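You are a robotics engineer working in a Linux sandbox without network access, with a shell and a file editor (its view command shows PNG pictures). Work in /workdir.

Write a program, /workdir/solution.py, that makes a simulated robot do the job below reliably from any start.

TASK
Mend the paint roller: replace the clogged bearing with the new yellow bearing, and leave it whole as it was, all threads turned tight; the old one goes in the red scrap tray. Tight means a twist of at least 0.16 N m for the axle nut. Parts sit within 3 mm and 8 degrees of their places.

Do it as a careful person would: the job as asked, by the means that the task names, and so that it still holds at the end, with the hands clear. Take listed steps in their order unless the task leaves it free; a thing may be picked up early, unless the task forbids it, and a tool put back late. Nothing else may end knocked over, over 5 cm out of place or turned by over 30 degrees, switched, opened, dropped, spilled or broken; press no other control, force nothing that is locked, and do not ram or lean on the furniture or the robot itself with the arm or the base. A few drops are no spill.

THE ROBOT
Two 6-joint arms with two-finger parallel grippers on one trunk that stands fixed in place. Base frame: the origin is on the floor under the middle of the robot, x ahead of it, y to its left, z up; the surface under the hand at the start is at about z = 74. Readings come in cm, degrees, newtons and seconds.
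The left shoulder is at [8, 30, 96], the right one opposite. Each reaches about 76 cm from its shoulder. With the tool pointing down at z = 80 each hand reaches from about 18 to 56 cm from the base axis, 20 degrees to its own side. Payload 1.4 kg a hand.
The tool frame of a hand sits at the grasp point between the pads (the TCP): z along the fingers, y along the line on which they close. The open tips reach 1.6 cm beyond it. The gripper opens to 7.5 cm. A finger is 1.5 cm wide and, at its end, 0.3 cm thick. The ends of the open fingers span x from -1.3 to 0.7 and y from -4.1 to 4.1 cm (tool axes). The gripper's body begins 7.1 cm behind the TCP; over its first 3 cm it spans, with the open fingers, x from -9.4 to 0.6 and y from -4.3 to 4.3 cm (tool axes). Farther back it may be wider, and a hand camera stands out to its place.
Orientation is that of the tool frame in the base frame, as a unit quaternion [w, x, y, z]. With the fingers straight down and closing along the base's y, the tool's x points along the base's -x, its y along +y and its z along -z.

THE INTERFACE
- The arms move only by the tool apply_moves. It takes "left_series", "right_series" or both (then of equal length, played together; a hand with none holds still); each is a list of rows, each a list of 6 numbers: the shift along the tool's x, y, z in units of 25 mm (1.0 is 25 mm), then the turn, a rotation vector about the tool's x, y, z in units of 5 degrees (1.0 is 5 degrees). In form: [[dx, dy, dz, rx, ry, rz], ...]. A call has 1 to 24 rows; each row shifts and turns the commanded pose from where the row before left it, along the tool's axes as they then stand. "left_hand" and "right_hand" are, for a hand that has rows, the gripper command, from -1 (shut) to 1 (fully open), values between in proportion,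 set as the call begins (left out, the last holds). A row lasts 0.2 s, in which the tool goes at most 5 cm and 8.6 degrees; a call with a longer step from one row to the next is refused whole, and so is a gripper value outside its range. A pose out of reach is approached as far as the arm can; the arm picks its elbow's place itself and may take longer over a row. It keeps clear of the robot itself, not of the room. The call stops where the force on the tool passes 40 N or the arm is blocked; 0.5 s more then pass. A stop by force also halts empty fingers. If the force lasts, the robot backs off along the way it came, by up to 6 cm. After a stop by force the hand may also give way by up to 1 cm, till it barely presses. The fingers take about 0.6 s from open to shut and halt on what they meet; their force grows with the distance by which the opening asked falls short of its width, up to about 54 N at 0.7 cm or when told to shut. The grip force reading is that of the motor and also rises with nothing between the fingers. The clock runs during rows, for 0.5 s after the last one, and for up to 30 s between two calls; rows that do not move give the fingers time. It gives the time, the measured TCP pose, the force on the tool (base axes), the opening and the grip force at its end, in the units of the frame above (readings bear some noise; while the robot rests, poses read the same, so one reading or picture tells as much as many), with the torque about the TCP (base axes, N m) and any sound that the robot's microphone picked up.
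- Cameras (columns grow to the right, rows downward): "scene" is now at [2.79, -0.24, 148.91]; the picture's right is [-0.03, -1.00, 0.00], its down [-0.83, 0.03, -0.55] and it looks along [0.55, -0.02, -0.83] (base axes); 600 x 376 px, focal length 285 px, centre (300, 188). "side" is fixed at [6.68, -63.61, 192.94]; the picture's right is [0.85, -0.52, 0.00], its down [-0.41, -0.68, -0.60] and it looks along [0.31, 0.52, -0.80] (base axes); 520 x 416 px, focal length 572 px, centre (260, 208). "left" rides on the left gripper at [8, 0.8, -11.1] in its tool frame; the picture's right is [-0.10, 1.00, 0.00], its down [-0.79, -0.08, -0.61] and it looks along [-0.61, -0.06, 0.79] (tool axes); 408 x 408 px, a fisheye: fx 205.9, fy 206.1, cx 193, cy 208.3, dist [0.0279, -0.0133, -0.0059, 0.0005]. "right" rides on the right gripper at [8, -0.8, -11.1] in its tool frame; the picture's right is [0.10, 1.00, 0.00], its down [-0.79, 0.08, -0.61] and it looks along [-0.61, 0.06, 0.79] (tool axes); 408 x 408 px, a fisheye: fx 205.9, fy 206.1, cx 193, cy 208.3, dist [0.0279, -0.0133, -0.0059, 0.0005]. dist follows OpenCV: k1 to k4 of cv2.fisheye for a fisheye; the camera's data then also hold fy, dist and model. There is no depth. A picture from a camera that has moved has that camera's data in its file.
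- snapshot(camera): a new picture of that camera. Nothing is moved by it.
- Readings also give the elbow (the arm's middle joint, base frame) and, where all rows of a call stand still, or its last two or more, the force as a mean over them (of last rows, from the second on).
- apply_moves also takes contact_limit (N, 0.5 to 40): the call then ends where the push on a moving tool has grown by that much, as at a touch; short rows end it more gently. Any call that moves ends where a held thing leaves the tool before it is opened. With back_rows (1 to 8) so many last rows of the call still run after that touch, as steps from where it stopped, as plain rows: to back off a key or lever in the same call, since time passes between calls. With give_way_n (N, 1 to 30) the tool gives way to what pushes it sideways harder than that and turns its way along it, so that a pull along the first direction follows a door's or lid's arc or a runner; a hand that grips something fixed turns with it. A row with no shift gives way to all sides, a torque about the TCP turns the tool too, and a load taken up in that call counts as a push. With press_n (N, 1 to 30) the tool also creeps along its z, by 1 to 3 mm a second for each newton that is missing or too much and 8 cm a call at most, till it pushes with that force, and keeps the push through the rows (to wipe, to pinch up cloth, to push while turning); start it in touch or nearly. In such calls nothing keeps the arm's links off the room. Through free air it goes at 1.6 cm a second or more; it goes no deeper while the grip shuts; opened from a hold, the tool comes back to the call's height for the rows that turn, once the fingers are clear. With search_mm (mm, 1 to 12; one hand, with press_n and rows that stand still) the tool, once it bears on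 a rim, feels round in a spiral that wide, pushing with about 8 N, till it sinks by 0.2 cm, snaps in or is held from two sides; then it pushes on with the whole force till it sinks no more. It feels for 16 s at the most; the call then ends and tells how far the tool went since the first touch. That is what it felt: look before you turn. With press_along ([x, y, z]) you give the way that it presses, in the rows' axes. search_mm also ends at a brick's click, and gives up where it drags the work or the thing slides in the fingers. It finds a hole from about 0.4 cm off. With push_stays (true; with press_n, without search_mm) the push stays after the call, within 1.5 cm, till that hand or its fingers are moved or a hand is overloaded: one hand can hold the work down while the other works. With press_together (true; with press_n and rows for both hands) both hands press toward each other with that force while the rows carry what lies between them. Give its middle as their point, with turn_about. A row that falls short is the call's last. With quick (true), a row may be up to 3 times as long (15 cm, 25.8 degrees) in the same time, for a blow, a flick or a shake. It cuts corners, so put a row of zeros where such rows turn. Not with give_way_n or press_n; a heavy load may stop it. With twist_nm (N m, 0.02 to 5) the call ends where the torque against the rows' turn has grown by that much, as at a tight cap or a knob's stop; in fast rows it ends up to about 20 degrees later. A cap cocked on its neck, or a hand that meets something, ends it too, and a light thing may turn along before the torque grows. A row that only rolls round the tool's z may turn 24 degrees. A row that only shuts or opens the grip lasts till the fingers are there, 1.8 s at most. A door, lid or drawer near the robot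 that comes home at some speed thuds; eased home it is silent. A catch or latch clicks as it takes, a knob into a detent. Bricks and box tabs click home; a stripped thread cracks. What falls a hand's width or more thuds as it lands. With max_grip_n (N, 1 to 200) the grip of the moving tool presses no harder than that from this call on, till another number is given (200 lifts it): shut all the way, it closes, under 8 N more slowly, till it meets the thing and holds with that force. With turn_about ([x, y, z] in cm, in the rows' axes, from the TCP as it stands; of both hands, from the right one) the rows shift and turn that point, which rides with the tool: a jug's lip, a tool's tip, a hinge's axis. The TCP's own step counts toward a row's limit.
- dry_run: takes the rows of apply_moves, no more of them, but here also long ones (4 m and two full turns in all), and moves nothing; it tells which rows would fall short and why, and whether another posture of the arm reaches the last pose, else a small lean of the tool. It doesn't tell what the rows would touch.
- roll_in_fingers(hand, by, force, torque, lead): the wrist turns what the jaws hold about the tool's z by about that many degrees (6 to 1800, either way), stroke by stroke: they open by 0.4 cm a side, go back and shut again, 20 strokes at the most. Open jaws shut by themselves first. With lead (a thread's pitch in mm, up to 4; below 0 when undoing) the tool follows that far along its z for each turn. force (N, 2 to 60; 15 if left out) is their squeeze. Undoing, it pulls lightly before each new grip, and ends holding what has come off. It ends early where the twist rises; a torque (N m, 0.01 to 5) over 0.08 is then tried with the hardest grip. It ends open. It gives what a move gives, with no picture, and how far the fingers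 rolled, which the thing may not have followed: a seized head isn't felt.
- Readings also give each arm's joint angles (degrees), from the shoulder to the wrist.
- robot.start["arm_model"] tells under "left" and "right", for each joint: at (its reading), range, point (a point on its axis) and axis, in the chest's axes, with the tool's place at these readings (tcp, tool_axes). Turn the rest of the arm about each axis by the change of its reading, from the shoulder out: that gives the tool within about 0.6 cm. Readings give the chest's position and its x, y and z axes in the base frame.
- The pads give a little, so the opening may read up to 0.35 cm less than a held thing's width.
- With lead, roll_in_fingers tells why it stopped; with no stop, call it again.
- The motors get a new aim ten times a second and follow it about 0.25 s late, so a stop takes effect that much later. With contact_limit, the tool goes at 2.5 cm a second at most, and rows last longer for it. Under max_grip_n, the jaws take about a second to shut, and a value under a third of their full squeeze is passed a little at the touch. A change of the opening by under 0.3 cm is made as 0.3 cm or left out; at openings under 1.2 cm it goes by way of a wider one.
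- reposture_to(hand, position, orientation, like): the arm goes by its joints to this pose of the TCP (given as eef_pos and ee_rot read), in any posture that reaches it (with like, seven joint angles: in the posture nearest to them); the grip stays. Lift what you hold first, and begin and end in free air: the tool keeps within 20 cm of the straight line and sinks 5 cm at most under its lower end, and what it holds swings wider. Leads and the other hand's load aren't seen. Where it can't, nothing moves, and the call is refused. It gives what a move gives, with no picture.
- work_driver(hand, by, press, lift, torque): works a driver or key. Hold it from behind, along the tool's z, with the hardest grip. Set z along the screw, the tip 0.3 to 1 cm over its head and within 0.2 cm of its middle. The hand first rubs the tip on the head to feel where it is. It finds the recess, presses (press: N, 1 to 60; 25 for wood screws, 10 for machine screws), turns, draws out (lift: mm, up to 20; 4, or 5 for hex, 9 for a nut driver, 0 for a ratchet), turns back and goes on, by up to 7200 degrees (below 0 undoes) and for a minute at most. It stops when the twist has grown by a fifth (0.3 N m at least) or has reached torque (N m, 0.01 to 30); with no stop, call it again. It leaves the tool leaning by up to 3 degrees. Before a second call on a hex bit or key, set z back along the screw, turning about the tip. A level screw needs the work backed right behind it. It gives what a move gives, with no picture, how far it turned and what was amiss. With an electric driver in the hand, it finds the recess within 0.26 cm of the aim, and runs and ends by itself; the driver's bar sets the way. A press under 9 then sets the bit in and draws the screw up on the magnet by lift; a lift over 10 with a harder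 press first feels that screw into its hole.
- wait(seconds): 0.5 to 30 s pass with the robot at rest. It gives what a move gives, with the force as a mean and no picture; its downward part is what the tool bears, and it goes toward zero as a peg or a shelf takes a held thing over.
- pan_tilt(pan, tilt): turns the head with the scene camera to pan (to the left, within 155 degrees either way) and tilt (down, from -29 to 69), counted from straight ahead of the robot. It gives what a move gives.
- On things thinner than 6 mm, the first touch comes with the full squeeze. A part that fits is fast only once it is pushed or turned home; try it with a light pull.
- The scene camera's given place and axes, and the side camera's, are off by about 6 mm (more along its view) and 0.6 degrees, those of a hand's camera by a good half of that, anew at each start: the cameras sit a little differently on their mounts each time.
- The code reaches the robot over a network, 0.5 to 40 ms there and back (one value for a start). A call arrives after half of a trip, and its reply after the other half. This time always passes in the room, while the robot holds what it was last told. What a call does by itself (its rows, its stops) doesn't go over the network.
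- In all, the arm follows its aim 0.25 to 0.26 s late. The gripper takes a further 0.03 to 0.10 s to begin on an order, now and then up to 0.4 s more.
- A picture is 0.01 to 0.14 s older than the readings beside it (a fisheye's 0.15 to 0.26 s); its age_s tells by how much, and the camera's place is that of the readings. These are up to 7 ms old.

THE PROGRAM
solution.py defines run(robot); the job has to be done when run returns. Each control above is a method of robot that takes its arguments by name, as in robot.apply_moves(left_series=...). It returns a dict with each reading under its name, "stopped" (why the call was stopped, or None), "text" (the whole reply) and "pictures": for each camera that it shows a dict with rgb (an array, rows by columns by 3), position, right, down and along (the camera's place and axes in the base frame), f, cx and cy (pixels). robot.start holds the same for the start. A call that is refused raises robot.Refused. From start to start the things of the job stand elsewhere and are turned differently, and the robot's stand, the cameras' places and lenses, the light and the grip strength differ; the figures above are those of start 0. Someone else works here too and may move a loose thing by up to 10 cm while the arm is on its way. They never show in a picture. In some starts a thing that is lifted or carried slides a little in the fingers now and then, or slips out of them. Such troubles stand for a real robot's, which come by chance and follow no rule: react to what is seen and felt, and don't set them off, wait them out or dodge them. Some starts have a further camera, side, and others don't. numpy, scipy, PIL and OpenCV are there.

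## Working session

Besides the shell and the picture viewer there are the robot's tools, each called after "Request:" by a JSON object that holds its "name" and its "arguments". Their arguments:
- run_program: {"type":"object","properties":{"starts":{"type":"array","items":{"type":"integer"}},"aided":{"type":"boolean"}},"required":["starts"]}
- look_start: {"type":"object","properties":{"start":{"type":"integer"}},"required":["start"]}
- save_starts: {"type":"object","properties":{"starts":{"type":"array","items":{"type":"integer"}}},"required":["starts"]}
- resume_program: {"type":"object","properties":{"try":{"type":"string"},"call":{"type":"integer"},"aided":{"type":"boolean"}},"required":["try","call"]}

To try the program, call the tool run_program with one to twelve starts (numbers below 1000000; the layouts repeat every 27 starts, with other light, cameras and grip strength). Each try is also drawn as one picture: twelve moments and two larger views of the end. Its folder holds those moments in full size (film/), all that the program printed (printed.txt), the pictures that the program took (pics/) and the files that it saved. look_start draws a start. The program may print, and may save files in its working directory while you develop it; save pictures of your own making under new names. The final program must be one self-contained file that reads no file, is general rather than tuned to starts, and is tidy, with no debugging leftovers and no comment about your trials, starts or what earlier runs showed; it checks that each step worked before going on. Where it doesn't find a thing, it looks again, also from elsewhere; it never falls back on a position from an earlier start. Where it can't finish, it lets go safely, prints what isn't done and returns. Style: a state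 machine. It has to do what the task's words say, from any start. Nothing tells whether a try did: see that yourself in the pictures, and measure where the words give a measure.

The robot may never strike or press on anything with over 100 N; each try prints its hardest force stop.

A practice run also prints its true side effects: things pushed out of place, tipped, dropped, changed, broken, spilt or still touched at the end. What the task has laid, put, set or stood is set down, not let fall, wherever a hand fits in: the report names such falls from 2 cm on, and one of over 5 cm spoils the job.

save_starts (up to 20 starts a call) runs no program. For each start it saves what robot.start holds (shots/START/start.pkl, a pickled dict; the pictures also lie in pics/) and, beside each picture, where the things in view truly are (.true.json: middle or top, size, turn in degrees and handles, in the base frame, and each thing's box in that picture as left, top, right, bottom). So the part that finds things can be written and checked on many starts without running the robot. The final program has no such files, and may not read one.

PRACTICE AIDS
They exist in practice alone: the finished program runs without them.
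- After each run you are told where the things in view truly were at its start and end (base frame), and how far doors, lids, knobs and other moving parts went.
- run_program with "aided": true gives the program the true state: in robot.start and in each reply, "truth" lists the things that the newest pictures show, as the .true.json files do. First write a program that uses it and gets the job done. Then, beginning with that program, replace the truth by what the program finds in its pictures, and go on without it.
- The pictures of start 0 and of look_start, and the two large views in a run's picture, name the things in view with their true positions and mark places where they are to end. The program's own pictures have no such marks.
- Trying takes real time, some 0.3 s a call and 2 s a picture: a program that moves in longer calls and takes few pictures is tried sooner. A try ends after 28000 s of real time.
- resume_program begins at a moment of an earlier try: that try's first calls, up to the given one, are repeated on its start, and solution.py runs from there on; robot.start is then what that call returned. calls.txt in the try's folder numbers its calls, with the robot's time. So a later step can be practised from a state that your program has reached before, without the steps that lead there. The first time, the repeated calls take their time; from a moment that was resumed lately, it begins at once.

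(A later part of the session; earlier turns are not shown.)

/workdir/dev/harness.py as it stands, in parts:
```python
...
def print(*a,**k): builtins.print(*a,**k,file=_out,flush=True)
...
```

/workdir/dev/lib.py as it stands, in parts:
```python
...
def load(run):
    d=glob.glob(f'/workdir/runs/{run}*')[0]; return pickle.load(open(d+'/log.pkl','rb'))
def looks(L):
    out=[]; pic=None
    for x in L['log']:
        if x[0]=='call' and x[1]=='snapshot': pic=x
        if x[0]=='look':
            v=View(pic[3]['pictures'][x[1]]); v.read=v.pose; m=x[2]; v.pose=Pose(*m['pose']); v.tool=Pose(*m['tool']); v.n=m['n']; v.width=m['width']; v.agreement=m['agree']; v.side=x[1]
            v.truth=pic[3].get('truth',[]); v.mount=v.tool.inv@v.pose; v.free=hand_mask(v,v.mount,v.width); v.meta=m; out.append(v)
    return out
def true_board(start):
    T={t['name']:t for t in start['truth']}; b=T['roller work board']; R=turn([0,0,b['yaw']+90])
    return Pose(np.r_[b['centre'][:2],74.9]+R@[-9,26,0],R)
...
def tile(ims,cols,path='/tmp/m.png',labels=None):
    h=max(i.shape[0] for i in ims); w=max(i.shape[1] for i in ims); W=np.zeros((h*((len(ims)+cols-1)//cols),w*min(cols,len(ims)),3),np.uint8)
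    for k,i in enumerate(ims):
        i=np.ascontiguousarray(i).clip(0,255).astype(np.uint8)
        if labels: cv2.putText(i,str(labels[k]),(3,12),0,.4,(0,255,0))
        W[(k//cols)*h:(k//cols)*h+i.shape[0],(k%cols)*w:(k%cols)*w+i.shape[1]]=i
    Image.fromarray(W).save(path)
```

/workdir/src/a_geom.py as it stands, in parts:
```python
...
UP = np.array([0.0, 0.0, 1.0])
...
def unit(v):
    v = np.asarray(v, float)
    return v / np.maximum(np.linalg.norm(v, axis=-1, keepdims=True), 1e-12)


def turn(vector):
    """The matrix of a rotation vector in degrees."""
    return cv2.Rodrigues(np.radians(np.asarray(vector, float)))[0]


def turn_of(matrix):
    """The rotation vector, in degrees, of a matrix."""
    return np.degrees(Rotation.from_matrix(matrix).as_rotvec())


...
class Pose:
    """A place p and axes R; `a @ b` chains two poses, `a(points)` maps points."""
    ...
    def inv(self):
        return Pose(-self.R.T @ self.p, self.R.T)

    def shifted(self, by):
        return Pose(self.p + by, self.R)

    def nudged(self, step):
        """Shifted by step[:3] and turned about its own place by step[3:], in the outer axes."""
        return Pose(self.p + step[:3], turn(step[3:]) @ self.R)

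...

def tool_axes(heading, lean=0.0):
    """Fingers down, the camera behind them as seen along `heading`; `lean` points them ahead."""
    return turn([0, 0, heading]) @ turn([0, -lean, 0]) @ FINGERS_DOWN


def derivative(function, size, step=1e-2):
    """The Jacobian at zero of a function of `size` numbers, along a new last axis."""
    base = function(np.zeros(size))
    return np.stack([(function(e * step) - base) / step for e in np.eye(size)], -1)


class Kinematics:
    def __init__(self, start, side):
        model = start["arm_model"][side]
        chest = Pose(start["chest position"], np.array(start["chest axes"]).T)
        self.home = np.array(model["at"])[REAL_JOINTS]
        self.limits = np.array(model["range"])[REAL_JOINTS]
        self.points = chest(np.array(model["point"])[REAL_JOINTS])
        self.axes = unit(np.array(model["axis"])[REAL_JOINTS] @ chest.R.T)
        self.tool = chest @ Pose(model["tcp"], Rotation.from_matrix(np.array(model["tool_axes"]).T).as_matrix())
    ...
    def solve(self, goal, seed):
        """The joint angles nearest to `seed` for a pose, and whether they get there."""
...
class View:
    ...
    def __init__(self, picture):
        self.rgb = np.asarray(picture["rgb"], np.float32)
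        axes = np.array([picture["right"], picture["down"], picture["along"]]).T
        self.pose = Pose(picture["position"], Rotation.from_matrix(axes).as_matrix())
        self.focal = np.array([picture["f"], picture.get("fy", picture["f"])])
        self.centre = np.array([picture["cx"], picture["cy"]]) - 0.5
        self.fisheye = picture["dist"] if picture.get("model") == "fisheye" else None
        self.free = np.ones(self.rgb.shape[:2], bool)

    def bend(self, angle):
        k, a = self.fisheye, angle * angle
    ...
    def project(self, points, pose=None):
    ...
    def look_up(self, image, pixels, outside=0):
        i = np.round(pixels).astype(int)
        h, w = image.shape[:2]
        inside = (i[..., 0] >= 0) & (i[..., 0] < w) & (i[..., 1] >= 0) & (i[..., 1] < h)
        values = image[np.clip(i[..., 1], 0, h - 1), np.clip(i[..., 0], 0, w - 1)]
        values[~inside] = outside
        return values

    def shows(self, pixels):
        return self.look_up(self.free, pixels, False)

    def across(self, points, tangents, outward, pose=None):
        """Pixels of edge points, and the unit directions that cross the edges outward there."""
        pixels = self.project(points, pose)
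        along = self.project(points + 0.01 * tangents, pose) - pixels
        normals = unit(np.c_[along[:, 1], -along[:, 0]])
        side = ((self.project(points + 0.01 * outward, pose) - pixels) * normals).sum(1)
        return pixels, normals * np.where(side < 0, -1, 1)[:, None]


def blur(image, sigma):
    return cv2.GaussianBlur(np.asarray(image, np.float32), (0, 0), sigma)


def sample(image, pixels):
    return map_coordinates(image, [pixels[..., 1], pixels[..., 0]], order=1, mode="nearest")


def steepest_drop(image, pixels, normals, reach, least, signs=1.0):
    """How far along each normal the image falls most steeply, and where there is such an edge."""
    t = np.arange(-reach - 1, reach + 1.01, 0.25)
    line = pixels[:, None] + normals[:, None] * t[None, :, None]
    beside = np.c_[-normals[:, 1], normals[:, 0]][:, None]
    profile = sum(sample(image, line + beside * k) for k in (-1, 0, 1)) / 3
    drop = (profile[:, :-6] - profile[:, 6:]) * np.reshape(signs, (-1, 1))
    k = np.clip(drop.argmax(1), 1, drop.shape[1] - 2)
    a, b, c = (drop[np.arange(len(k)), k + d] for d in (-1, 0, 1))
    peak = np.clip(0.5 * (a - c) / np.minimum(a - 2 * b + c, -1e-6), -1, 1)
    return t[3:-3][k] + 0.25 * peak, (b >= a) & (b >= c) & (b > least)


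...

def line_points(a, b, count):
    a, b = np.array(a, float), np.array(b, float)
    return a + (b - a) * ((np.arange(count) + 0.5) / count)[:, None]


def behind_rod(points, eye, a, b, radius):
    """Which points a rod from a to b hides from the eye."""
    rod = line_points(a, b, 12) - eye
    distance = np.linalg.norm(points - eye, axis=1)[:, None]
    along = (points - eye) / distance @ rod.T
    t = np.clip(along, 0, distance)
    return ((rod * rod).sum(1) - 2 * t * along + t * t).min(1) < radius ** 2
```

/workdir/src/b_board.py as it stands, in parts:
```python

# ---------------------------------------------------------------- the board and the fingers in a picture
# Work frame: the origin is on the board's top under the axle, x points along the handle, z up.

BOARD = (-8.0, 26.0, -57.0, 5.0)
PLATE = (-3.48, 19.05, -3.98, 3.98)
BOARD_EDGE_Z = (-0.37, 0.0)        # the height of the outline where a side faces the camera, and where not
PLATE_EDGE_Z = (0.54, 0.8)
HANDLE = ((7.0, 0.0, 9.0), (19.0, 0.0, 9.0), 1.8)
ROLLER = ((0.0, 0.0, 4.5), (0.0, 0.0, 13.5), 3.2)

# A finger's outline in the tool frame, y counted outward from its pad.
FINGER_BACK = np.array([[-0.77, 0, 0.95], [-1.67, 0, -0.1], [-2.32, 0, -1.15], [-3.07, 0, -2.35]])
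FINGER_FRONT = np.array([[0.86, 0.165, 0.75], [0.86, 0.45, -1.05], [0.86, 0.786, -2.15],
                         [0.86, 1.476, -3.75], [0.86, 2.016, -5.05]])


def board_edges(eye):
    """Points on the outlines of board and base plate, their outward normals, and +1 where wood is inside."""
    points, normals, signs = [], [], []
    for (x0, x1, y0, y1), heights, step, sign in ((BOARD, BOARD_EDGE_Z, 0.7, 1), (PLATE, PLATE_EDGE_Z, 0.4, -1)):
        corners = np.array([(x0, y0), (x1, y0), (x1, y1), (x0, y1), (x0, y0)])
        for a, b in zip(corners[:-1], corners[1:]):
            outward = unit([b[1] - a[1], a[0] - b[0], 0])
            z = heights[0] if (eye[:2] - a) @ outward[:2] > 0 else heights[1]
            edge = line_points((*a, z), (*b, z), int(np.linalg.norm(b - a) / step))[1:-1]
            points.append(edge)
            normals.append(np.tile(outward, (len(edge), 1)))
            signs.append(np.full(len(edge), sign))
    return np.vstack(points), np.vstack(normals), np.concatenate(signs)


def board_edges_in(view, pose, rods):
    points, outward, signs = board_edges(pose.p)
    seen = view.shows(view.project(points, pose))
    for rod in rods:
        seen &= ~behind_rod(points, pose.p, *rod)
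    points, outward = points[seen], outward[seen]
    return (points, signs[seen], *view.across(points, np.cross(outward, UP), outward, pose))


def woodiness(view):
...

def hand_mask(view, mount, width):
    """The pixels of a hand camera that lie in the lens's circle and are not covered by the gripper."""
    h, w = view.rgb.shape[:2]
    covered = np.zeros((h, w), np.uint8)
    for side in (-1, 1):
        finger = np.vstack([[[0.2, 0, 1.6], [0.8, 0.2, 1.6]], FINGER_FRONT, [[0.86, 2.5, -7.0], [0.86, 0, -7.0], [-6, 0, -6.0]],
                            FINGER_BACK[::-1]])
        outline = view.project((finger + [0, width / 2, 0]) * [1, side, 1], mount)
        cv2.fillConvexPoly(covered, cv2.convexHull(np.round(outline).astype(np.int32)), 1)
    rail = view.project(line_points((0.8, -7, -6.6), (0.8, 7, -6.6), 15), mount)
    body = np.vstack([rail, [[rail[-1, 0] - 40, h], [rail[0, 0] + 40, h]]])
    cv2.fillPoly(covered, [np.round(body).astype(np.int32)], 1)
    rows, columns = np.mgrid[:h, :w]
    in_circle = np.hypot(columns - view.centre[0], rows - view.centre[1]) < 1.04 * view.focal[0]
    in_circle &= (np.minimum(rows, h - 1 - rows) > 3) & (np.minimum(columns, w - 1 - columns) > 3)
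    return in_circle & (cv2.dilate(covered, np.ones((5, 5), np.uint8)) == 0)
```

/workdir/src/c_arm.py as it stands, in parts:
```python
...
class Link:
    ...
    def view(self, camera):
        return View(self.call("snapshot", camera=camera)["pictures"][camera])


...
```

View /tmp/m.png

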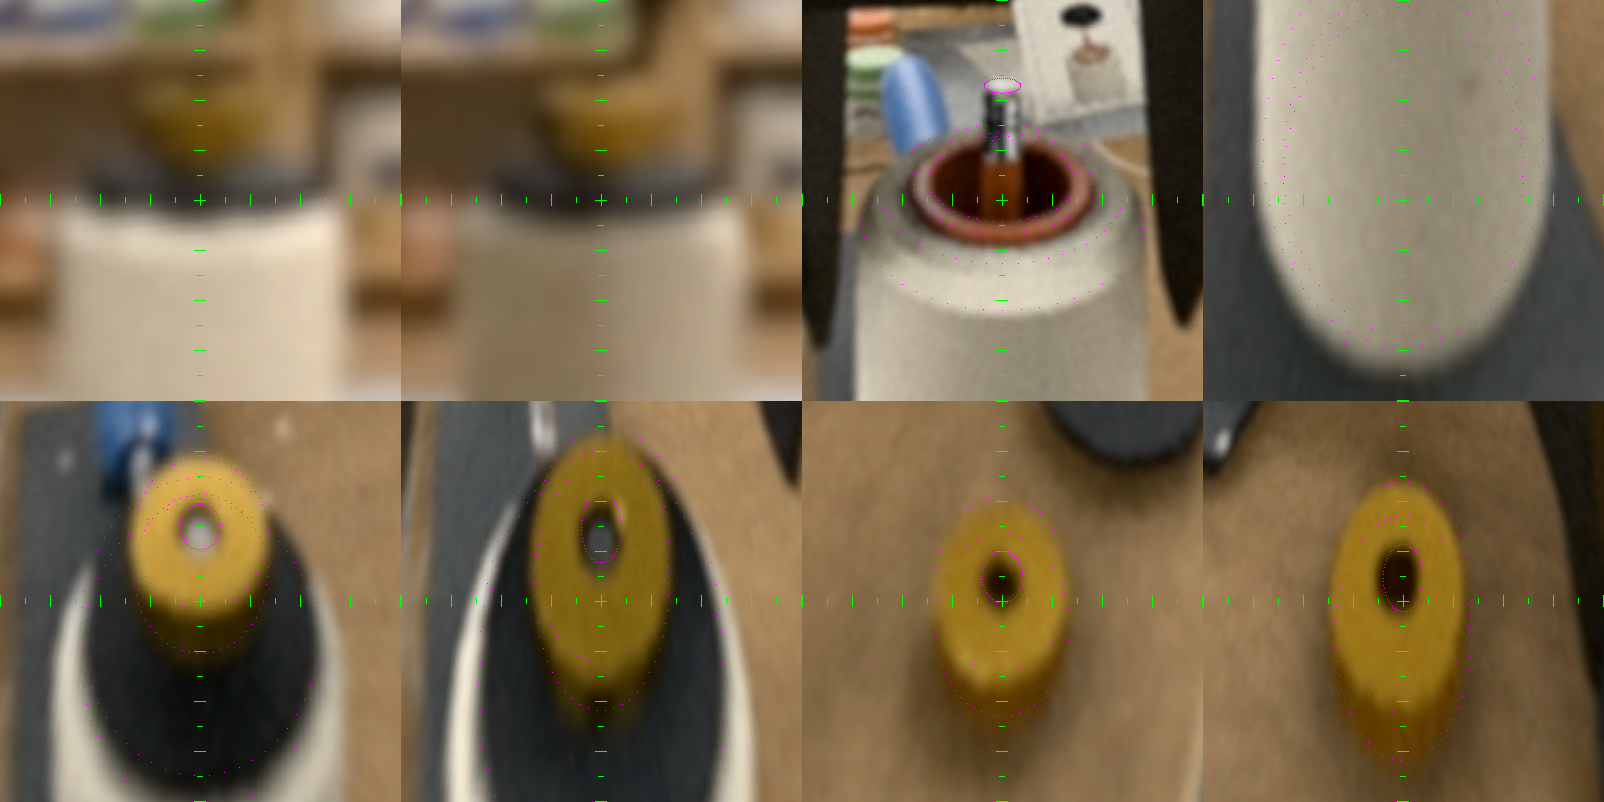

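```bash
cd /workdir && mkdir -p old && cp -r src old/src_v1 && python3 - <<'EOF'
s=open('src/a_geom.py').read()
s=s[:s.index("def steepest_drop")]
s+='''def line_points(a, b, count):
    a, b = np.array(a, float), np.array(b, float)
    return a + (b - a) * ((np.arange(count) + 0.5) / count)[:, None]


def steepest_drop(image, pixels, normals, reach, least):
    """How far along each normal the image falls most steeply, and where there is such an edge.

    In an image with several channels, the fall is from the colour inside to the colour outside.
    """
    t = np.arange(-reach - 1, reach + 1.01, 0.25)
    line = pixels[:, None] + normals[:, None] * t[None, :, None]
    beside = np.c_[-normals[:, 1], normals[:, 0]][:, None]
    profile = np.stack([sum(sample(channel, line + beside * k) for k in (-1, 0, 1)) / 3
                        for channel in np.moveaxis(np.atleast_3d(image), 2, 0)], -1)
    way = unit(profile[:, 0] - profile[:, -1]) if image.ndim == 3 else np.ones((len(pixels), 1))
    drop = np.einsum("ptc,pc->pt", profile[:, :-6] - profile[:, 6:], way)
    k = np.clip(drop.argmax(1), 1, drop.shape[1] - 2)
    a, b, c = (drop[np.arange(len(k)), k + d] for d in (-1, 0, 1))
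    peak = np.clip(0.5 * (a - c) / np.minimum(a - 2 * b + c, -1e-6), -1, 1)
    return t[3:-3][k] + 0.25 * peak, (b >= a) & (b >= c) & (b > least)


def fit_outline(view, outline, spread, inside, edges, least, weight, stages=((4, 1.5), (3, 0.8), (2, 0.4), (2, 0.3))):
    """Fits a model's outline to a picture, from a guess with the covariance `spread`.

    outline(step) gives what is in sight after a step from the guess: a function from steps to its pixels, and the
    normals. A random search on the image `inside`, high within the outline, comes first; then the `edges` refine it.
    Returns the step, the information on it, and the share of the outline that lies on an edge.
    """
    size = len(spread)
    prior, step = np.linalg.inv(spread), np.zeros(size)
    pixels_at, normals = outline(step)
    if len(normals) < 20:
        return step, np.zeros((size, size)), 0.0
    if inside is not None:
        pixels, J, random = pixels_at(step)[::2], derivative(pixels_at, size)[::2], np.random.default_rng(0)
        for width, margin in ((1.3, 3), (0.4, 2), (0.15, 1.5)):
            trials = step + random.multivariate_normal(np.zeros(size), spread * width ** 2, 2000)
            moved, across = pixels + np.einsum("pij,tj->tpi", J, trials), margin * normals[::2]
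            contrast = (view.look_up(inside, moved - across) - view.look_up(inside, moved + across)).mean(1)
            step = trials[(contrast - 0.004 * np.einsum("ti,ij,tj->t", trials, prior, trials)).argmax()]
    for reach, scale in stages:
        pixels_at, normals = outline(step)
        if len(normals) < 20:
            return step, np.zeros((size, size)), 0.0
        offsets, found = steepest_drop(edges, pixels_at(step), normals, reach, least)
        A = np.einsum("pi,pij->pj", normals, derivative(lambda d: pixels_at(step + d), size))[found]
        more, b = np.zeros(size), offsets[found]
        for _ in range(8):
            w = weight / (1 + ((b - A @ more) / scale) ** 2)
            information = A.T @ (A * w[:, None])
            more = np.linalg.solve(information + prior, A.T @ (w * b) - prior @ step)
        step = step + more
    return step, information, (np.abs(b - A @ more) < 0.75).sum() / max(len(normals), 30)
'''
s=s.replace('''class Kinematics:''','''class Cylinder:
    """A solid about the z axis of a pose."""

    def __init__(self, pose, radius, low, high):
        self.pose, self.radius, self.low, self.high = pose, radius, low, high

    def distance(self, points):
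        x, y, z = self.pose.inv(points).T
        return np.maximum(np.hypot(x, y) - self.radius, np.maximum(self.low - z, z - self.high))

    def hides(self, points, eye, depth=1.0):
        """Which lines of sight meet it, up to `depth` times the way to their points."""
        eye = self.pose.inv(eye)
        way = self.pose.inv(points) - eye
        ends = np.sort((np.array([self.low + 0.01, self.high - 0.01]) - eye[2]) / (way[:, 2:] + 1e-9), axis=1)
        first, last = np.maximum(ends[:, 0], 0), np.minimum(ends[:, 1], depth)
        nearest = np.clip(-(way[:, :2] @ eye[:2]) / ((way[:, :2] ** 2).sum(1) + 1e-9), first, last)
        return (first < last) & (np.linalg.norm(eye[:2] + way[:, :2] * nearest[:, None], axis=1) < self.radius - 0.01)


class Kinematics:''')
s=s.replace('''def tool_axes(''','''def upright(x, y, z, heading=0.0):
    return Pose((x, y, z), turn([0, 0, heading]))


def tool_axes(''')
old=s[s.index("    def across(self"):s.index("def blur(")]
s=s.replace(old,'''    def sees(self, points, solids, pose=None):
        pose = pose or self.pose
        seen = self.look_up(self.free, self.project(points, pose), False)
        for solid in solids:
            seen &= ~solid.hides(points, pose.p)
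        return seen

    def normals(self, points, tangents, outward, pose=None):
        """The unit directions in the picture that cross edges outward."""
        pixels = self.project(points, pose)
        along = self.project(points + 0.01 * tangents, pose) - pixels
        normals = unit(np.c_[along[:, 1], -along[:, 0]])
        side = ((self.project(points + 0.01 * outward, pose) - pixels) * normals).sum(1)
        return normals * np.where(side < 0, -1, 1)[:, None]


''').replace('''    def shows(self, pixels):
        return self.look_up(self.free, pixels, False)

''','')
open('src/a_geom.py','w').write(s)

s=open('src/b_board.py').read()
mask=s[s.index("def hand_mask"):]
s='''

# ---------------------------------------------------------------- the board and the fingers in a picture
# Work frame: the origin is on the board's top under the axle, x points along the handle, z up.

BOARD = (-8.0, 26.0, -57.0, 5.0)
PLATE = (-3.48, 19.05, -3.98, 3.98)
BOARD_EDGE_Z = (-0.37, 0.0)        # the height of the outline where a side faces the camera, and where not
PLATE_EDGE_Z = (0.54, 0.8)

# A finger's outline in the tool frame, y counted outward from its pad.
FINGER_BACK = np.array([[-0.77, 0, 0.95], [-1.67, 0, -0.1], [-2.32, 0, -1.15], [-3.07, 0, -2.35]])
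FINGER_FRONT = np.array([[0.86, 0.165, 0.75], [0.86, 0.45, -1.05], [0.86, 0.786, -2.15],
                         [0.86, 1.476, -3.75], [0.86, 2.016, -5.05]])


def slab_edges(bounds, heights, spacing, eye):
    """Points on the outline of a flat box, and their outward normals."""
    x0, x1, y0, y1 = bounds
    corners = np.array([(x0, y0), (x1, y0), (x1, y1), (x0, y1), (x0, y0)])
    points, normals = [], []
    for a, b in zip(corners[:-1], corners[1:]):
        outward = unit([b[1] - a[1], a[0] - b[0], 0])
        z = heights[0] if (eye[:2] - a) @ outward[:2] > 0 else heights[1]
        points.append(line_points((*a, z), (*b, z), int(np.linalg.norm(b - a) / spacing))[1:-1])
        normals.append(np.tile(outward, (len(points[-1]), 1)))
    return np.vstack(points), np.vstack(normals)


def woodiness(view):
    warmth = (view.rgb[..., 0] - view.rgb[..., 2]) / (view.rgb.sum(2) + 30)
    return blur(np.clip((warmth - 0.03) / 0.12, 0, 1), 1.2)


def fit_camera(view, camera, plate, spread, solids):
    """Fits a camera's pose and the base plate's place (x, y, heading) to the edges of the board and the plate."""
    board_points, board_normals = slab_edges(BOARD, BOARD_EDGE_Z, 0.7, camera.p)
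    plate_points, plate_normals = slab_edges(PLATE, PLATE_EDGE_Z, 0.4, camera.p)
    outward = np.vstack([board_normals, -plate_normals])

    def points_at(step):
        x, y, heading = plate + step[6:]
        return np.vstack([board_points, upright(x, y, 0, heading)(plate_points)])

    def outline(step):
        points, pose = points_at(step), camera.nudged(step[:6])
        seen = view.sees(points, solids, pose)
        normals = view.normals(points, np.cross(outward, UP), outward, pose)[seen]
        return lambda s: view.project(points_at(s)[seen], camera.nudged(s[:6])), normals

    rough = np.trace(spread[3:6, 3:6]) > 0.8 or np.trace(spread[:3, :3]) > 0.2
    warmth = blur(view.rgb[..., 0] - view.rgb[..., 2], 0.7)
    return fit_outline(view, outline, spread, woodiness(view) if rough else None, warmth, 12, 3.0,
                       ((6, 2.5), (4, 1.5), (3, 0.8), (2, 0.4), (2, 0.3)))


def fit_mount(view, given, width):
    """The camera's true pose in the tool frame, from the outline of the open fingers, and the share that agrees."""
    points, tangents, outward = [], [], []
    for side in (-1, 1):
        for edge, out in ((FINGER_BACK, -side), (FINGER_FRONT, side)):
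            corners = (edge + [0, width / 2, 0]) * [1, side, 1]
            for a, b in zip(corners[:-1], corners[1:]):
                points.append(line_points(a, b, 6))
                tangents.append(np.tile(unit(b - a), (6, 1)))
                outward.append(np.tile([0.0, out, 0.0], (6, 1)))
    points, tangents, outward = np.vstack(points), np.vstack(tangents), np.vstack(outward)

    def outline(step):
        return lambda s: view.project(points, given.nudged(s)), view.normals(points, tangents, outward, given.nudged(step))

    darkness = -blur(np.minimum(view.rgb.mean(2), 110), 0.7)
    step, _, agreement = fit_outline(view, outline, np.eye(6), None, darkness, 12, 1 / 6,
                                     ((14, 4), (8, 2), (4, 1), (3, 0.5), (3, 0.5)))
    return given.nudged(step), agreement


'''+mask
open('src/b_board.py','w').write(s)
EOF
git init -q 2>/dev/null; which git; mv src/c_arm.py src/d_arm.py
cat > src/c_parts.py <<'EOF'


# ---------------------------------------------------------------- the roller's parts

AXLE_TOP = 15.25
TIP = np.array([0.35, 0.0, 1.6])       # the fingertips in the tool frame


def soft(x):
    return np.clip(0.5 + x, 0, 1)


def tints(view):
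    """Each pixel's greenness, blueness and brightness: logarithms, counted from those of the board's wood."""
    if view.tints is None:
        r, g, b = np.moveaxis(np.log(blur(view.rgb, 0.7) + 10), 2, 0)
        tint = np.stack([g - r, b - (r + g) / 2, (r + g + b) / 3], -1)
        x, y = np.meshgrid(np.arange(-7, 25), np.arange(-44, -5))
        spots = np.c_[x.ravel(), y.ravel(), np.zeros(x.size)]
        wood = view.look_up(tint, view.project(spots[view.sees(spots, [])]))
        view.tints = tint - (np.median(wood, axis=0) if len(wood) > 20 else (-0.24, -0.5, 4.75))
    return np.moveaxis(view.tints, 2, 0)


def golden(green, blue, light):
    return np.maximum(soft((-0.22 - blue) / 0.25), soft((light - 0.35) / 0.2) * soft((0.15 - blue) / 0.1)) * soft((green + 0.25) / 0.15)


def orange(green, blue, light):
    return soft((-0.22 - green) / 0.2)


def black(green, blue, light):
    return soft((blue - 0.22) / 0.2) * soft((-0.4 - light) / 0.5)


def cream(green, blue, light):
    return soft((blue - 0.15) / 0.15) * soft((light + 0.1) / 0.4) * soft((0.5 - blue) / 0.15)


def grey(green, blue, light):
    return soft((blue - 0.15) / 0.15) * soft((light + 0.3) / 0.4)


class Part:
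    """A stack of cylinders (radius, from, to) about a bore; its pose is that of the middle of its underside.

    seat: its height on the axle; pinch: the fingertips' height on it; lean: the hand's lean as it takes it.
    """

    def __init__(self, name, pieces, bore, colour, seat, pinch, width, lean, force):
        self.name, self.pieces, self.bore, self.colour = name, pieces, bore, colour
        self.seat, self.pinch, self.width, self.lean, self.force = seat, pinch, width, lean, force
        self.radius, self.height = max(p[0] for p in pieces), max(p[2] for p in pieces)
        self.pose = None

    def solids(self, pose=None):
        return [Cylinder(pose or self.pose, *piece) for piece in self.pieces]

    def grip(self, lean=None):
        """Its pose in the tool frame when it is taken as planned."""
        axes = tool_axes(0, self.lean if lean is None else lean)
        return Pose(self.pinch * UP - axes @ TIP, axes).inv

    def edges(self, eye):
        """Its silhouette and the rim of its bore in its own frame: points, tangents and outward directions."""
        edges = []
        for radius, low, high in self.pieces:
            ring = circle(int(20 + 14 * radius))
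            for z, up in ((low, -UP), (high, UP)):
                edges.append(np.hstack([radius * ring + z * UP, np.cross(UP, ring), ring + up]))
            if np.hypot(*eye[:2]) > radius:
                for side in (-1, 1):
                    angle = np.arctan2(eye[1], eye[0]) + side * np.arccos(radius / np.hypot(*eye[:2]))
                    out = np.array([np.cos(angle), np.sin(angle), 0])
                    line = line_points(radius * out + low * UP, radius * out + high * UP, int((high - low) / 0.3) + 1)
                    edges.append(np.hstack([line, np.tile(np.r_[UP, out], (len(line), 1))]))
        edges = np.vstack(edges)
        for solid in self.solids(Pose()):
            edges = edges[~solid.hides(edges[:, :3], eye, 9.0)]
        if not -0.5 < eye[2] < self.height + 0.5:
            ring = circle(int(10 + 14 * self.bore))
            rim = self.bore * ring + (self.height if eye[2] > 0 else 0) * UP
            edges = np.vstack([edges, np.hstack([rim, np.cross(UP, ring), -ring])])
        return edges[:, :3], edges[:, 3:6], edges[:, 6:]

    def fit(self, view, guess, spread, solids=()):
        """Its pose in a picture, near a guess with that spread (x, y, z, tilts; own axes), and how well it agrees."""
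        def pose_at(step):
            return guess @ Pose(step[:3], turn([step[3], step[4], 0]))

        def outline(step):
            pose = pose_at(step)
            points, tangents, outward = self.edges(pose.inv(view.pose.p))
            seen = view.sees(pose(points), solids)
            normals = view.normals(points, tangents, outward, pose.inv @ view.pose)[seen]
            return lambda s: view.project(pose_at(s)(points[seen])) + s[5] * normals, normals

        likeness = self.colour(*tints(view))
        colours = blur(view.rgb, 0.6)
        step, _, agreement = fit_outline(view, outline, np.diag(np.r_[spread, 0.25] ** 2), likeness, colours, 7, 3.0,
                                         ((3, 1.2), (2, 0.6), (2, 0.4), (2, 0.4)))
        pixels_at, normals = outline(step)
        colour = view.look_up(likeness, pixels_at(step) - 2.5 * normals).mean() if len(normals) else 0.0
        return pose_at(step), agreement, colour


def circle(count):
    angles = np.arange(count) * 2 * np.pi / count
    return np.c_[np.cos(angles), np.sin(angles), np.zeros(count)]


def roller_parts():
    bearing = ((2.35, 0, 0.5), (1.25, 0.5, 1.7))
    return (Part("clogged bearing", bearing, 0.45, grey, 3.0, 0.7, 2.5, -10, 20),
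            Part("new bearing", bearing, 0.45, golden, 3.0, 0.7, 2.5, -10, 20),
            Part("core", ((1.77, 0, 10.0),), 1.45, orange, 3.5, 6.3, 3.5, 30, 20),
            Part("sleeve", ((2.72, 0.45, 9.45), (2.35, 0, 9.9)), 1.9, cream, 3.5, 6.3, 5.5, 30, 20),
            Part("end bearing", ((1.25, 0, 0.55), (2.35, 0.55, 1.1)), 0.47, black, 12.9, 0.55, 4.7, 13, 20),
            Part("nut", ((0.75, 0, 0.5), (1.33, 0.5, 1.5)), 0.4, golden, 14.0, 0.5, 2.65, 13, 20))


def frame_solids(plate):
    """The roller's frame: axle, wire, handle and base plate."""
    along = plate @ Pose((0, 0, 9.3), turn([0, 90, 0]))
    return [Cylinder(plate, 0.38, 0, AXLE_TOP), Cylinder(plate @ Pose((5.5, 0, 0)), 0.6, 0, 9.8), Cylinder(along, 1.8, 7, 20)]
EOF
python3 - <<'EOF'
s=open('/workdir/src/a_geom.py').read()
s=s.replace("        self.free = np.ones(self.rgb.shape[:2], bool)\n","        self.free = np.ones(self.rgb.shape[:2], bool)\n        self.tints = None\n")
open('/workdir/src/a_geom.py','w').write(s)
EOF
cat > /tmp/a.py <<'EOF'
exec(open('/workdir/dev/lib.py').read())
import time
L=load('012'); V=looks(L); B=true_board(L['start'])
parts=roller_parts(); NAMES=dict(zip(['clogged bearing','new yellow bearing','orange roller core','short roller sleeve','black end bearing','axle nut'],parts))
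rng=np.random.default_rng(1)
for v in V[-24:]:
    T={t['name']:t for t in v.truth if t['name'] in NAMES and 'centre' in t}
    for n,p in NAMES.items(): p.pose=Pose(B.inv(T[n]['centre'])-p.height/2*UP) if n in T else None
    for n,t in T.items():
        p=NAMES[n]; others=[s for q in parts if q is not p and q.pose for s in q.solids()]
        t0=time.time(); g=p.pose.shifted(np.r_[rng.normal(0,.25,2),0]); pose,ag,col=p.fit(v,g,(.3,.3,.05,1,1),others)
        c=pose([0,0,p.height/2]); print(v.n,f'{p.name:16}',p.pose.p,'err',c-B.inv(t['centre']),'tilt',turn_of(pose.R)[:2],t['tilt'],'ag %.2f col %.2f d %.0f t %.2f'%(ag,col,np.linalg.norm(c-v.pose.p),time.time()-t0))
EOF
python3 /tmp/a.py
```

```text
which: no git in (/usr/local/sbin:/usr/local/bin:/usr/sbin:/usr/bin:/sbin:/bin)
Traceback (most recent call last):
  File "/tmp/a.py", line 1, in <module>
    exec(open('/workdir/dev/lib.py').read())
    ~~~~^^^^^^^^^^^^^^^^^^^^^^^^^^^^^^^^^^^^
  File "<string>", line 2, in <module>
  File "<string>", line 28, in <module>
  File "<string>", line 104, in Arm
NameError: name 'ROLLER' is not defined
```

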